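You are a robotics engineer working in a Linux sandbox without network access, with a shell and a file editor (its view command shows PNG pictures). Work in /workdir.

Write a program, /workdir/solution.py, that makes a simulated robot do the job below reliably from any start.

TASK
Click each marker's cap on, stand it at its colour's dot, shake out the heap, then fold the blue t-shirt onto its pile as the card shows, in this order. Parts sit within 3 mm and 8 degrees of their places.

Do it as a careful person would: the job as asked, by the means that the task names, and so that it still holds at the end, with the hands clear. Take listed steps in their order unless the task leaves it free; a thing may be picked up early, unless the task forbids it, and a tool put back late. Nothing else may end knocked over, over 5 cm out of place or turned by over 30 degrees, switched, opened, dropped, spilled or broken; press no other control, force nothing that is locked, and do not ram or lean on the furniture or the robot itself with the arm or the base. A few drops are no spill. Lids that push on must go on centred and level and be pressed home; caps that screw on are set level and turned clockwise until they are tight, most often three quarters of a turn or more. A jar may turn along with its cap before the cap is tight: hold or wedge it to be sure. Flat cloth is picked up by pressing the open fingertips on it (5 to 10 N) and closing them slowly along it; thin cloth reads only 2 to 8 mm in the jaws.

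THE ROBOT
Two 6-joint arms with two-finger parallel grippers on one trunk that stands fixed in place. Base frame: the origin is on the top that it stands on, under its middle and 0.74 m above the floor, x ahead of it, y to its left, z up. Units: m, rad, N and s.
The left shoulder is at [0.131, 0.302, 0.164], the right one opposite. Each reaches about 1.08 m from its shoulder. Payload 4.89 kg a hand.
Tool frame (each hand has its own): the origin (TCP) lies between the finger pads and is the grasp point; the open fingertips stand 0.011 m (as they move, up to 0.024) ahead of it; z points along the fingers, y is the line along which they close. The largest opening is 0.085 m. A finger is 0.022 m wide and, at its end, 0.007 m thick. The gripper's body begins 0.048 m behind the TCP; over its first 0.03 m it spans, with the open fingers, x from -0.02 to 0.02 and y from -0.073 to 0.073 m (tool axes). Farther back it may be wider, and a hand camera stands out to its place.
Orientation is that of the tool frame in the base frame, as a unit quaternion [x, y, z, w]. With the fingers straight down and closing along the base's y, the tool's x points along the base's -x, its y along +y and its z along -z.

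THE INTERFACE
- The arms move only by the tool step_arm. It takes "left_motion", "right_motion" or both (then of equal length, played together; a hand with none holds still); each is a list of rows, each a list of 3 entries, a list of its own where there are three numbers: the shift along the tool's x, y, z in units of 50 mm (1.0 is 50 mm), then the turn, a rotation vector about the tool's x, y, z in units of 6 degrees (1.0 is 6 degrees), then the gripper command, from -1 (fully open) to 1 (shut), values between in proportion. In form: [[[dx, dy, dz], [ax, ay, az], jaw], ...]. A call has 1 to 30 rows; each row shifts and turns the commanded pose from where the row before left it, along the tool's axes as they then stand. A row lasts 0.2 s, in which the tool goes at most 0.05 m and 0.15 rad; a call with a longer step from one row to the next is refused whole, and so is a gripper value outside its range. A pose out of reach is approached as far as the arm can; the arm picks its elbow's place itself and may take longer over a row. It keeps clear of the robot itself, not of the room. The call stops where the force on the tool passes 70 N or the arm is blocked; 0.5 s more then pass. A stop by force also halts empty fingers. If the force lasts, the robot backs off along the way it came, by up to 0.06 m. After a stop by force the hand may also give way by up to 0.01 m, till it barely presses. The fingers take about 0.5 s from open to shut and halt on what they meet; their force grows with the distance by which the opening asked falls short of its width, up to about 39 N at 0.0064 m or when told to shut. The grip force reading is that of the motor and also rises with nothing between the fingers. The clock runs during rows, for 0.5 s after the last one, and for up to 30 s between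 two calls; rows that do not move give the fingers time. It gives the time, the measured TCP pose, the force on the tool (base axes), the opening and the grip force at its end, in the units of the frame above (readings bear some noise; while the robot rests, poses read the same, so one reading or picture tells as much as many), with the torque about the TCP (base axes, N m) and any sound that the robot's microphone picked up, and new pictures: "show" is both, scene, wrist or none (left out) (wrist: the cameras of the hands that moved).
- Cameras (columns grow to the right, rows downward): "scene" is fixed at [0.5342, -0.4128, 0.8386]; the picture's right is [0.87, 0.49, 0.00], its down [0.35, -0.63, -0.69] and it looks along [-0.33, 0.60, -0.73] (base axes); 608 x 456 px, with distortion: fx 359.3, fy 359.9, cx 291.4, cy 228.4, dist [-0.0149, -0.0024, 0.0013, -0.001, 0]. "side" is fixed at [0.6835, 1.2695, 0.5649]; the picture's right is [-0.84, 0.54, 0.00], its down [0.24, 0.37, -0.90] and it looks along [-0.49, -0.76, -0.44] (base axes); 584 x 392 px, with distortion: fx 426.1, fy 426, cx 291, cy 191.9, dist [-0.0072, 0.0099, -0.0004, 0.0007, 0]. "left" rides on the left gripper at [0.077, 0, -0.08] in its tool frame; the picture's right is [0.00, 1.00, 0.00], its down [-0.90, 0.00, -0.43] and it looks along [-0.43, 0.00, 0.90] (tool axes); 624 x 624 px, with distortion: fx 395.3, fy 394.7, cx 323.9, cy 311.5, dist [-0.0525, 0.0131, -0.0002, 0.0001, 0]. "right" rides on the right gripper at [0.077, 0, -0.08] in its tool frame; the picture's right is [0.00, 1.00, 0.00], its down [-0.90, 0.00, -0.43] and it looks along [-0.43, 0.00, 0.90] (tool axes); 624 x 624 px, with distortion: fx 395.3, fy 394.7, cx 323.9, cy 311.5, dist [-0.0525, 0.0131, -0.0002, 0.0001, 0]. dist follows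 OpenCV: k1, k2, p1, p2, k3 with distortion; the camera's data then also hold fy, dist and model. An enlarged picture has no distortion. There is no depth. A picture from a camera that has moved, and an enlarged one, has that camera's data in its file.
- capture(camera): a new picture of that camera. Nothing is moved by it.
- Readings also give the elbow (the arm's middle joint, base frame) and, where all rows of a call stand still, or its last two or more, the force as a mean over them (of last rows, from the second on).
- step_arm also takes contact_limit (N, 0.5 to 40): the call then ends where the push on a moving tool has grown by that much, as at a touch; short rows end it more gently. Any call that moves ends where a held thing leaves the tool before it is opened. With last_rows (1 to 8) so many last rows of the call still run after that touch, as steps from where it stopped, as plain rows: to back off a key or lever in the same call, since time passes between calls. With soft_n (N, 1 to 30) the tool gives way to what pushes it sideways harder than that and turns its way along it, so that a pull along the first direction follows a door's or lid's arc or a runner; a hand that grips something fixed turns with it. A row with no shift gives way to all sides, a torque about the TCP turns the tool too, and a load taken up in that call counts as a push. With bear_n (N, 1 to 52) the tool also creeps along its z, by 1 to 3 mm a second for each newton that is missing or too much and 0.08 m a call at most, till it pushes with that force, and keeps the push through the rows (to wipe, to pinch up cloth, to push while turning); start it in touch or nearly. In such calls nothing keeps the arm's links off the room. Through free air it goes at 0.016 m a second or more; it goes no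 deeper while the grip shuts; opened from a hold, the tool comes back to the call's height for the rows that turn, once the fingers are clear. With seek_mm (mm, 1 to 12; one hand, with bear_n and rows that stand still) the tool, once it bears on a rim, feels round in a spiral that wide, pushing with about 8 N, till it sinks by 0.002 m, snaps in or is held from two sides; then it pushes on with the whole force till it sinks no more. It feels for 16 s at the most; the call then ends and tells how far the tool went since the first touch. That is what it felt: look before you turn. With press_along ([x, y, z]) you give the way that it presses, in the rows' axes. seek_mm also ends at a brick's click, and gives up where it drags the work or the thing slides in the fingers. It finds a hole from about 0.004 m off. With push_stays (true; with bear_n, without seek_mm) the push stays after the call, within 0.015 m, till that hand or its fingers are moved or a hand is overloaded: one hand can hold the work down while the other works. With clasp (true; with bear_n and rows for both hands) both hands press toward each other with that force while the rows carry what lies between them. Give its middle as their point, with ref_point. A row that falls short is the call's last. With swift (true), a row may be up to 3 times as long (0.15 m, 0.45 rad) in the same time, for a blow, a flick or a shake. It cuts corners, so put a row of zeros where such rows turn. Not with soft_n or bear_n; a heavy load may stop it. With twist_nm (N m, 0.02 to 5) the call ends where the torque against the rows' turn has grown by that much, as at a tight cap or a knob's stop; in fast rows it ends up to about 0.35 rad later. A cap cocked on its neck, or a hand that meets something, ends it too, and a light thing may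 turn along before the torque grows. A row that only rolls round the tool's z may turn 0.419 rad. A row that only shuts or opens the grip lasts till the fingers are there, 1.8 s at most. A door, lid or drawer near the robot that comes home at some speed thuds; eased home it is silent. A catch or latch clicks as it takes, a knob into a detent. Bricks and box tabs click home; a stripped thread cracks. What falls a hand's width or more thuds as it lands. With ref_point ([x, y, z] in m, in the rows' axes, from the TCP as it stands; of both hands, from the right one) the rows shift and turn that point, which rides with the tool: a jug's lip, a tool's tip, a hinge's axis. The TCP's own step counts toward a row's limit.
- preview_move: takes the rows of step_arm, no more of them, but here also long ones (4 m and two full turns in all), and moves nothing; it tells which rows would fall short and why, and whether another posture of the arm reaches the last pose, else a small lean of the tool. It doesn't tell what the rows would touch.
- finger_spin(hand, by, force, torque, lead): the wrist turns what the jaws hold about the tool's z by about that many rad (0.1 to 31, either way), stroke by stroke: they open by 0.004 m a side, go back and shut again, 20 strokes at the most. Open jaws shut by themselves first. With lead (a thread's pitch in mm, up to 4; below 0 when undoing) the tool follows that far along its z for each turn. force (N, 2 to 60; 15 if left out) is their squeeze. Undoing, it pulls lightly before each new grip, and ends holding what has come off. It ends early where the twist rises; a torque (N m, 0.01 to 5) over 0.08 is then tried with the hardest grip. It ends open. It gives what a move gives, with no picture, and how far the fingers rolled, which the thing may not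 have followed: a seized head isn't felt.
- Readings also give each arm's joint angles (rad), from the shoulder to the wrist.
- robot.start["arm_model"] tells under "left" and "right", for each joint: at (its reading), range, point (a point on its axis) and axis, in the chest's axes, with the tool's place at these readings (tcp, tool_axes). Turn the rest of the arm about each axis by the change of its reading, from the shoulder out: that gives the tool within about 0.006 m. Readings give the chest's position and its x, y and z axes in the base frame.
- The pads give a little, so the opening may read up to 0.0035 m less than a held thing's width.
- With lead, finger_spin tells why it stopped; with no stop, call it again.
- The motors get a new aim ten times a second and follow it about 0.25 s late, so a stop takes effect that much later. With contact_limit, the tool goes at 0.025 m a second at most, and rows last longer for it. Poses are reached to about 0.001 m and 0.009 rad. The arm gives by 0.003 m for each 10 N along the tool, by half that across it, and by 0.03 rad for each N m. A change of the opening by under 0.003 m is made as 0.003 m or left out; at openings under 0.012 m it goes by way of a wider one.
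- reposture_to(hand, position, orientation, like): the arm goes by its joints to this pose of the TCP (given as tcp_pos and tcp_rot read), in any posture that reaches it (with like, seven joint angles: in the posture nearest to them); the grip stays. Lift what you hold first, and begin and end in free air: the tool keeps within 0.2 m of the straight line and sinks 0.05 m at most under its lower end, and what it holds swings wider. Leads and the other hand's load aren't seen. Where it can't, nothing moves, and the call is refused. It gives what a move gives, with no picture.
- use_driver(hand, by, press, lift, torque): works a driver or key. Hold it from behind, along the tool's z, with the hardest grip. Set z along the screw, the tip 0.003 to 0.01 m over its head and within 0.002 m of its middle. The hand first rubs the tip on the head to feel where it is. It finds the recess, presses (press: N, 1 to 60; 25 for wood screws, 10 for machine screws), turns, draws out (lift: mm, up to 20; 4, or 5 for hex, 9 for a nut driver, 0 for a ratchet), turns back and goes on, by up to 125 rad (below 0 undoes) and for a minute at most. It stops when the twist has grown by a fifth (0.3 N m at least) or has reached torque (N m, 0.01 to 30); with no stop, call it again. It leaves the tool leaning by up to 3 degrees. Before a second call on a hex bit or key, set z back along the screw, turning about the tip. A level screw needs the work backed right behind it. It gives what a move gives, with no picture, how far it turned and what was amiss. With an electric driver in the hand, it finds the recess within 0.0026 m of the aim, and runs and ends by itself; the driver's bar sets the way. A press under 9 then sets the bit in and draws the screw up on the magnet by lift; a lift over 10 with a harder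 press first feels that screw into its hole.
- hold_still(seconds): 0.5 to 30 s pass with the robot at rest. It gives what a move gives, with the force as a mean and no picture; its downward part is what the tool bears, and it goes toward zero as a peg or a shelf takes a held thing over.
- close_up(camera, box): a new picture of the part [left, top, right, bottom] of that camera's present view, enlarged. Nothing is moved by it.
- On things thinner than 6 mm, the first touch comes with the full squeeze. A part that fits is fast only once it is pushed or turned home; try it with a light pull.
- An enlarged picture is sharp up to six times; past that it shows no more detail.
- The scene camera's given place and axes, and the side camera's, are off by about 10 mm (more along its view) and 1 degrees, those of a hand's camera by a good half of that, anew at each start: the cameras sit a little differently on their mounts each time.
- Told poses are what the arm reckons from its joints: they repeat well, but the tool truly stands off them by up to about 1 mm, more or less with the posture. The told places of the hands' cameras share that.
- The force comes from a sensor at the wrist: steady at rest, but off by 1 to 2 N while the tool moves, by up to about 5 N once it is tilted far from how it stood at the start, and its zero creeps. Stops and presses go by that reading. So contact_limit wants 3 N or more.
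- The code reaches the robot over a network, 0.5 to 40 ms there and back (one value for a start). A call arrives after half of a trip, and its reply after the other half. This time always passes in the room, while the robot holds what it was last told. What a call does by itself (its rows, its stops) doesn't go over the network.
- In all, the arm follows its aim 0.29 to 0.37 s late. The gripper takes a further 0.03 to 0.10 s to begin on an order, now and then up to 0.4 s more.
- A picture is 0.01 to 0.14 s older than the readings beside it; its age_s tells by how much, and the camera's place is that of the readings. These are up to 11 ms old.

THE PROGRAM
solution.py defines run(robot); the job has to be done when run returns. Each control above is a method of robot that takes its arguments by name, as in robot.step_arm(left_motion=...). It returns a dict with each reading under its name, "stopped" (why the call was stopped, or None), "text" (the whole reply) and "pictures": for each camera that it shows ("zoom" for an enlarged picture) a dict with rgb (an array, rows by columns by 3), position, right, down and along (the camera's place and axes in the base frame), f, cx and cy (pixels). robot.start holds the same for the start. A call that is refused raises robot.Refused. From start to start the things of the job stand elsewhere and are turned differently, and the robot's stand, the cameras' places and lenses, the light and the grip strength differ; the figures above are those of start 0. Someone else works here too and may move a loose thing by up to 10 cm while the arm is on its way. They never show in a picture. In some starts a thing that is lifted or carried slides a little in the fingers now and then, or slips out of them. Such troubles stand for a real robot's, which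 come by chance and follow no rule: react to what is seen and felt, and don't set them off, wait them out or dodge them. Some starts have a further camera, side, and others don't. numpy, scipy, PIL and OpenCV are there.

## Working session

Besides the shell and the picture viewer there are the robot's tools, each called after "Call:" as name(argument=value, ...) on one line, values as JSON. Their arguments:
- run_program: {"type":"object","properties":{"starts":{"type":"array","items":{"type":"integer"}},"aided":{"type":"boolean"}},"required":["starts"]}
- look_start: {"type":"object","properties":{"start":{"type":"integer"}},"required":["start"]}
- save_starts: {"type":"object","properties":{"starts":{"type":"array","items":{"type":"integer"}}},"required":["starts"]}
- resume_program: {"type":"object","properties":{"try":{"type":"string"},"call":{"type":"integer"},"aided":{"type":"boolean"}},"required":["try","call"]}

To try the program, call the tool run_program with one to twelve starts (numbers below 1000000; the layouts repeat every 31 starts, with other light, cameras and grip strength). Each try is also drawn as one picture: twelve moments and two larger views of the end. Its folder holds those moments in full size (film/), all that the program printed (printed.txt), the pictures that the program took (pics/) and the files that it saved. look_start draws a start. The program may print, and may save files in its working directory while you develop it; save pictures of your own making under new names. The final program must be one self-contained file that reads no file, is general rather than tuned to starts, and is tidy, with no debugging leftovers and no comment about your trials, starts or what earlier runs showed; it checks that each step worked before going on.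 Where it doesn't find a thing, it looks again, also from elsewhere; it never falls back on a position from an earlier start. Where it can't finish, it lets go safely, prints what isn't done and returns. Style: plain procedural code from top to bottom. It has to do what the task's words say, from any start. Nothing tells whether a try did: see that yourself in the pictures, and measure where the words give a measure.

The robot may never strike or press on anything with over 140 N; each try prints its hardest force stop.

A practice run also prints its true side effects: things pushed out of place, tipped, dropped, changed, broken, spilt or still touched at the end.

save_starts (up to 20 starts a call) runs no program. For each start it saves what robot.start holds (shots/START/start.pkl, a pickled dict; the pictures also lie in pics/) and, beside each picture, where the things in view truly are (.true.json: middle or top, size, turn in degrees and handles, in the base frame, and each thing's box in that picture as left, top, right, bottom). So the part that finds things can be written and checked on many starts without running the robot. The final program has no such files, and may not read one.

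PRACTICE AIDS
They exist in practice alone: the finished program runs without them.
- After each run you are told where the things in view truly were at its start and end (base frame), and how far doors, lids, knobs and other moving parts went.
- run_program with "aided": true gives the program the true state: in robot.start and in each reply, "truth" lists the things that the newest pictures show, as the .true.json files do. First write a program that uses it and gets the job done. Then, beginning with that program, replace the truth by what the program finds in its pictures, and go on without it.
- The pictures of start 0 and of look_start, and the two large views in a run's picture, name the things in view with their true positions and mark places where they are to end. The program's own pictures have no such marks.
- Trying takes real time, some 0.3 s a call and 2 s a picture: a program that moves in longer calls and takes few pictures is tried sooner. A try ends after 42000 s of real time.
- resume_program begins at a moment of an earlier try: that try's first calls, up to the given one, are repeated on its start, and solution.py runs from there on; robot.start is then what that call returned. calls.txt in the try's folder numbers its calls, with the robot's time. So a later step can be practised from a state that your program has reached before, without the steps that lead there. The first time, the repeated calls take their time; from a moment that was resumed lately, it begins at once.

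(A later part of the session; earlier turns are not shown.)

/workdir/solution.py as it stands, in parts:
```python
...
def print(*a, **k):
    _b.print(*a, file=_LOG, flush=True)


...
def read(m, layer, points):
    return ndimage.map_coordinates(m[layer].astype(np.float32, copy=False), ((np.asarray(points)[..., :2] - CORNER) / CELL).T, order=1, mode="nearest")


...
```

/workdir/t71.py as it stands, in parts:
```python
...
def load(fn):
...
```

View /workdir/tmp/a.png

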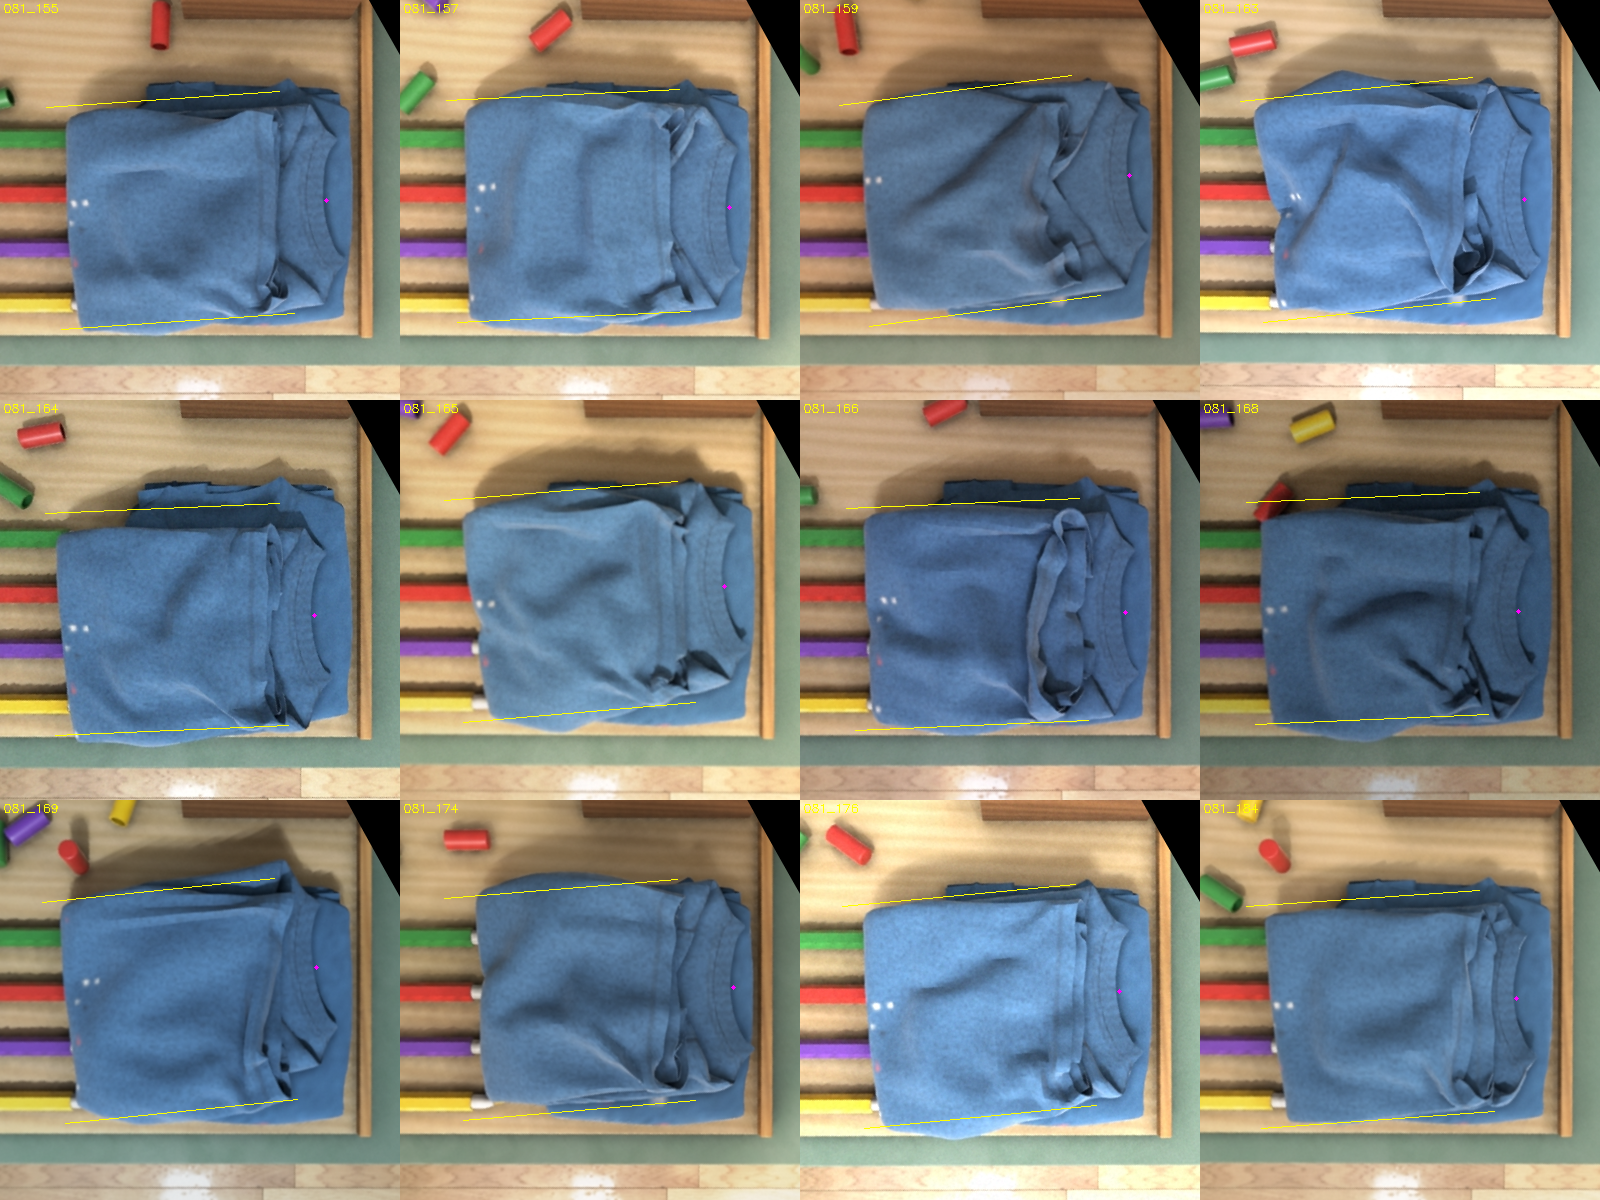

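```bash
cd /workdir && cat > t87.py <<'E'
"""final offset against what was planned"""
import sys,glob,re,pickle,numpy as np,math
np.set_printoptions(precision=2,suppress=True,linewidth=200)
rows=[]
for r in sys.argv[1:]:
  for dr in sorted(glob.glob(f'runs/{r}*')):
    log=open(dr+'/log.txt').read()
    try: sh=pickle.load(open(sorted(glob.glob(dr+'/v*_pile.pkl'))[0],'rb'))['shift']
    except IndexError: continue
    c=np.array([0.35,0.081,0])+sh
    for part in re.split(r'\ncollar ',log)[1:]:
        q=re.search(r'\[on\] t=.*?\| l (\[.*?\]).*?\| r (\[.*?\])',part); ts=re.findall(r'truth pile (\{.*\})',part)
        if not q or len(ts)<2: continue
        L,R=np.array(eval(q[1])),np.array(eval(q[2])); t1,t2=eval(ts[0]),eval(ts[1])
        s=re.search(r'\nsides (.*)',part); sides=[float(x) for x in re.findall(r'-?[\d.]+(?=\))',s[1])] if s else [0,0]
        col=[float(x) for x in re.findall(r'-?\d+\.\d+(?:e-?\d+)?',part.split('\n')[0])]
        d=L-R; ang=(math.degrees(math.atan2(d[1],d[0]))+90)%180
        op=re.search(r'on pile \[(.*?)\] \[(.*?)\]',part)
        cs=np.array(t2['corners'])-c; cs=cs[np.argsort(cs[:,0])]
        row=[*(((L+R)/2-c)*1e3)[:2],ang,col[1]*1e3,np.mean(sides)*1e3,(t1['neck'][0]-c[0])*1e3,(t1['centre'][0]-c[0])*1e3,*((np.array(t2['centre'])-c)*1e3)[:2],(t2['neck'][1]-c[1])*1e3,cs[:2,1].mean()*1e3,cs[2:,1].mean()*1e3]
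        print(dr[5:].ljust(13),np.round(row).astype(int)); rows.append(row)
A=np.array(rows); print('gx gy ang neckw sides half_neck half_c | cx cy necky topy foldy'); print(A.mean(0)); print(A.std(0))
for name,k in [('half neck',5),('half c',6),('cy',8),('necky',9),('top',10),('fold',11)]:
    for cols in ([0],[3,4]):
        M=np.c_[np.ones(len(A)),A[:,cols]]; b=np.linalg.lstsq(M,A[:,k],rcond=None)[0]; print(name,cols,b,(A[:,k]-M@b).std().round(1))
E
grep -l "^sides" runs/*/log.txt | cut -c6-8 | uniq -c; python t87.py 07[4-9] 080 081; for r in 074 076 077 079 080 081; do grep -h "laying = \|^LAYING" $(ls -d runs/${r}_* | head -1)/solution.py; done
```

```text
      4 069
      6 070
      7 073
      7 077
      7 078
     10 079
     12 081
        laying = [np.r_[on_shirt(pile, u, w, PILE[2] + z), turn] for u, z in [(-0.133, 0.24), (-0.133, 0.188), (-0.075, 0.16), (0.005, 0.098), (end, 0.021)]]
        laying = [np.r_[on_shirt(pile, u, w, PILE[2] + z), turn] for u, z in [(-0.133, 0.24), (-0.133, 0.188), (-0.075, 0.16), (0.005, 0.098), (end, 0.021)]]
        laying = [np.r_[on_shirt(pile, u, w, PILE[2] + z), turn] for u, z in [(-0.135, 0.24), (-0.135, 0.183), (-0.078, 0.157), (0.001, 0.096), (0.061, 0.021)]]
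LAYING = [(-0.14, 0.24), (-0.14, 0.185), (-0.078, 0.157), (0.001, 0.096), (0.059, 0.021)]
        laying = [np.r_[on_shirt(pile, u, w, PILE[2] + z), turn] for u, z in LAYING]
LAYING = [(-0.14, 0.24), (-0.14, 0.185), (-0.078, 0.157), (0.001, 0.096), (0.059, 0.021)]
        laying = [np.r_[on_shirt(pile, u, w, PILE[2] + z), turn] for u, z in LAYING]
LAYING = [(-0.145, 0.24), (-0.145, 0.185), (-0.083, 0.157), (-0.004, 0.096), (0.054, 0.021)]
        laying = [np.r_[on_shirt(pile, u, w + 0.003, PILE[2] + z), turn] for u, z in LAYING]Traceback (most recent call last):
  File "/workdir/t87.py", line 20, in <module>
    row=[*(((L+R)/2-c)*1e3)[:2],ang,col[1]*1e3,np.mean(sides)*1e3,(t1['neck'][0]-c[0])*1e3,(t1['centre'][0]-c[0])*1e3,*((np.array(t2['centre'])-c)*1e3)[:2],(t2['neck'][1]-c[1])*1e3,cs[:2,1].mean()*1e3,cs[2:,1].mean()*1e3]
                                                                                            ~~^^^^^^^^^^
KeyError: 'centre'
```

```bash
cd /workdir && python - <<'E'
s=open('t87.py').read()
s=s.replace("t1,t2=eval(ts[0]),eval(ts[1])","t1,t2=[next(t for t in T if t and t['neck']==eval(x)['neck']) for x in ts[:2]]")
s=s.replace("    c=np.array([0.35,0.081,0])+sh\n","    c=np.array([0.35,0.081,0])+sh; T=[pickle.load(open(f,'rb'))['truth'] for f in glob.glob(dr+'/v*_pile.pkl')]\n")
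open('t87.py','w').write(s)
E
python t87.py 069 070 073 077 078 079 081
```

```text
077_start63   [ -5  45  95 -10  -5  -1   5   6   8  -7   8  16]
077_start64   [-13  48  96 -27   0 -11  -4   5   9  -5  15  11]
077_start67   [ 10  45  92  17  -8  32  27  12 -15 -30  -2 -16]
077_start69   [ 0 46 93 -4 -1  2 12  7 -1 -1 -3  4]
077_start70   [ -5  46  95 -18   5 -11   7   6  -1   0 -10  -1]
077_start73   [ -2  46  93 -25  13 -13   8   9   0  21   8  -3]
077_start80   [  4  47  93  -1   3   8  18  -2  -2 -10  -5   3]
078_start107  [ 22  38  91  23  -4  23  24  -1  -8 -10  11 -10]
078_start108  [-14  38  97 -36   5 -23   2   0   2   8 -16  15]
078_start109  [ 17  38  91  10   0   8  16 -10  -3   3  -2   2]
078_start81   [  0  39  93 -10   1  -2   7 -12   7  15   5  11]
078_start82   [ -1  38  96 -21   1 -16   3   9   4   7  -9   9]
078_start90   [ 10  38  93  11 -11  16  13  -2  -6 -20  -7  -7]
078_start99   [ 25  37  89  26  -4  29  28  -4 -13  -6  -6 -14]
079_start125  [ 6 38 93 11 -8  9 14  3 -1 -7  1 -9]
079_start126  [ 15  37  91  21  -2  39  20   5  -8 -31 -10  -8]
079_start127  [ 11  38  92  31 -18  30  19   9  -4 -20  -6  -1]
079_start128  [ 7 38 93  5  0 14 20  1 -6 -6 -7 -9]
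079_start133  [ -6  36  94 -25   7  -9  10  -9  -8   7 -12  -5]
079_start135  [ -4  40  95 -19   6 -10   5   2   0  15   3   0]
079_start136  [ 0 37 94 -7  0  0  7  4  4 -6 -8  8]
079_start137  [  6  39  92 -10  13  -5  17  -8  -2  15 -11  14]
079_start146  [  7  37  93  19  -5  19  18   0 -11 -15  -5 -14]
079_start153  [10 37 93 -4 -1  3 12 -1 -6 -6 -5 -4]
081_start155  [  2  38  94 -10   5   1  16   7  -2  -4  -2   4]
081_start155  [ -5  36  95 -16  -2 -10   6   3   5  14  -7  12]
081_start157  [  0  36  93   2  -9   7   8   8   0 -10   0   0]
081_start159  [-13  37  98 -34   3 -22   0  11  10  11  -2  22]
081_start163  [-11  36  96 -13 -13  -1  -1   9   7 -14   5   7]
081_start164  [ 13  35  92  11   5  14  31  14 -14  -9 -18 -13]
081_start165  [ -7  38  95 -16  -4 -12   3   0   4   9  -2   6]
081_start166  [  9  36  92   8   1  11  17   3  -5 -10   2  -5]
081_start168  [ 3 36 92 -1  0 10 19  5 -7 -8 -9 -3]
081_start169  [-10  38  96 -25   1 -30  -5  13  15  14   6  23]
081_start174  [ -9  38  95 -16  -5 -11  -7   1  12  11  13   9]
081_start176  [ -5  37  96 -10  -6  -8   8  10   0   0  -2   6]
081_start184  [ 1 38 94 -6  3 -1 14  3  0 -2 -4  5]
gx gy ang neckw sides half_neck half_c | cx cy necky topy foldy
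[ 1.83 39.12 93.63 -4.59 -1.15  2.16 11.29  3.16 -0.95 -2.33 -2.49  1.74]
[ 9.7   3.59  1.86 17.05  6.38 15.9   9.12  6.4   7.12 12.37  7.62  9.95]
half neck [0] [-0.37  1.38] 8.6
half neck [3, 4] [6.4  0.9  0.09] 5.0
half c [0] [9.79 0.82] 4.4
half c [3, 4] [14.78  0.58  0.74] 3.6
cy [0] [ 0.1  -0.58] 4.4
cy [3, 4] [-3.38 -0.4  -0.52] 4.1
necky [0] [-1.09 -0.67] 10.5
necky [3, 4] [-3.56 -0.42  0.61] 7.6
top [0] [-2.15 -0.19] 7.4
top [3, 4] [-3.69 -0.15 -0.44] 7.1
fold [0] [ 3.12 -0.76] 6.7
fold [3, 4] [-1.09 -0.51 -0.41] 6.2
```

```bash
cd /workdir && python - <<'E'
s=open('t87.py').read()
s=s.replace("cs[2:,1].mean()*1e3]","cs[2:,1].mean()*1e3]\n        sl=lambda p: np.degrees(np.arctan((p[1,0]-p[0,0])/(p[1,1]-p[0,1]))); hs=np.array(t1['corners'])-c; hs=hs[np.argsort(hs[:,1])]\n        row+=[-sl(cs[:2]),-sl(cs[2:]),np.degrees((row[11]-row[10])/215),hs[:2,0].mean()*1e3,hs[2:,0].mean()*1e3,sl(hs[:2,[1,0]])]")
s=s.replace("('fold',11)]","('fold',11),('toprot',12),('foldrot',13),('axisrot',14),('hfold',15),('htop',16),('hfoldrot',17),('ang',2)]").replace("print(dr[5:].ljust(13),np.round(row).astype(int)); ","len(sys.argv)<3 and print(dr[5:].ljust(13),np.round(row).astype(int)); ")
open('t87.py','w').write(s)
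E
python t87.py 069 070 073 077 078 079 081
```

```text
gx gy ang neckw sides half_neck half_c | cx cy necky topy foldy
[ 1.83 39.12 93.63 -4.59 -1.15  2.16 11.29  3.16 -0.95 -2.33 -2.49  1.74  0.12  1.49  1.13 16.04  3.98  2.98]
[ 9.7   3.59  1.86 17.05  6.38 15.9   9.12  6.4   7.12 12.37  7.62  9.95  3.72  2.98  2.93  7.4  16.56  1.95]
half neck [0] [-0.37  1.38] 8.6
half neck [3, 4] [6.4  0.9  0.09] 5.0
half c [0] [9.79 0.82] 4.4
half c [3, 4] [14.78  0.58  0.74] 3.6
cy [0] [ 0.1  -0.58] 4.4
cy [3, 4] [-3.38 -0.4  -0.52] 4.1
necky [0] [-1.09 -0.67] 10.5
necky [3, 4] [-3.56 -0.42  0.61] 7.6
top [0] [-2.15 -0.19] 7.4
top [3, 4] [-3.69 -0.15 -0.44] 7.1
fold [0] [ 3.12 -0.76] 6.7
fold [3, 4] [-1.09 -0.51 -0.41] 6.2
toprot [0] [ 0.46 -0.19] 3.3
toprot [3, 4] [-0.19 -0.11  0.16] 2.7
foldrot [0] [ 1.73 -0.13] 2.7
foldrot [3, 4] [ 1.28 -0.07  0.1 ] 2.5
axisrot [0] [ 1.41 -0.15] 2.5
axisrot [3, 4] [ 0.69 -0.1   0.01] 2.4
hfold [0] [15.1   0.51] 5.5
hfold [3, 4] [18.2   0.37  0.41] 5.1
htop [0] [1.25 1.49] 8.1
htop [3, 4] [10.05  1.02  1.2 ] 7.1
hfoldrot [0] [ 3.21 -0.13] 1.5
hfoldrot [3, 4] [ 2.51 -0.08 -0.11] 1.6
ang [0] [93.96 -0.18] 0.6
ang [3, 4] [92.94 -0.12 -0.12] 0.7
```

```bash
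cd /workdir && python t83.py 077 078 079 | sed 's/None//g; s/\[\[.*//'
```

```text
077_start63 pile [ 0. -0. 40.]  pile [-2. -7. 40.]  c [6. 8.] neck [-106.   -7.] 
077_start64 pile [ 0. -6. 40.]  pile [  0. -11.  40.]  c [5. 9.] neck [-101.   -5.] 
077_start67 pile [ 0. -1. 40.]  pile [ 0. -2. 40.]  c [ 12. -15.] neck [-108.  -30.] 
077_start68
077_start69 pile [-1. -0. 40.]  pile [-1. -0. 40.]  c [ 7. -1.] neck [-103.   -1.] 
077_start70 pile [-0. -0. 40.]  pile [-0. -1. 40.]  c [ 6. -1.] neck [-101.   -0.] 
077_start71
077_start73 pile [-0. -0. 40.]  pile [ 1. -4. 40.]  c [ 9. -0.] neck [-81.  21.] 
077_start76
077_start77
077_start78
077_start80 pile [-0.  0. 40.]  pile [ -4. -13.  40.]  c [-2. -2.] neck [-114.  -10.] 
078_start102
078_start107 pile [ 1.  1. 40.]  pile [ 2. -0. 40.]  c [-1. -8.] neck [-122.  -10.] 
078_start108 pile [ 0.  0. 40.]  pile [  5. -10.  40.]  c [0. 2.] neck [-92.   8.] 
078_start109 pile [-0.  0. 40.]  pile [ 1.  0. 40.]  c [-10.  -3.] neck [-122.    3.] 
078_start81 pile [ 0. -0. 40.]  pile [  1. -10.  40.]  c [-12.   7.] neck [-131.   15.] 
078_start82 pile [ 0.  0. 40.]  pile [ 3. -5. 40.]  c [9. 4.] neck [-106.    7.] 
078_start83
078_start85
078_start86
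078_start88
078_start90 pile [ 0. -1. 40.]  pile [ 0. -5. 40.]  c [-2. -6.] neck [-121.  -20.] 
078_start99 pile [ 1. -0. 40.]  pile [ 2. -6. 40.]  c [ -4. -13.] neck [-121.   -6.] 
079_start125 pile [ 0. -0. 40.]  pile [ 0. -5. 40.]  c [ 3. -1.] neck [-117.   -7.] 
079_start126 pile [ 0.  0. 40.]  pile [ 0. -1. 40.]  c [ 5. -8.] neck [-113.  -31.] 
079_start127 pile [ 0.  0. 40.]  pile [ 0. -1. 40.]  c [ 9. -4.] neck [-106.  -20.] 
079_start128 pile [-1. -0. 40.]  pile [-1. -2. 40.]  c [ 1. -6.] neck [-116.   -6.] 
079_start132
079_start133 pile [-0. -0. 40.]  pile [-0. -1. 40.]  c [-9. -8.] neck [-129.    7.] 
079_start134
079_start135 pile [ 0.  0. 40.]  pile [  3. -11.  40.]  c [2. 0.] neck [-117.   15.] 
079_start136 pile [ 1.  0. 40.]  pile [ 3. -6. 40.]  c [4. 4.] neck [-122.   -6.] 
079_start137 pile [ 0.  0. 40.]  pile [ 0. -1. 40.]  c [-8. -2.] neck [-104.   15.] 
079_start146 pile [-3. -3. 40.]  pile [-3. -5. 40.]  c [ -0. -11.] neck [-122.  -15.] 
079_start153 pile [ 1. -0. 40.]  pile [ 1. -7. 40.]  c [-1. -6.] neck [-118.   -6.] 
```

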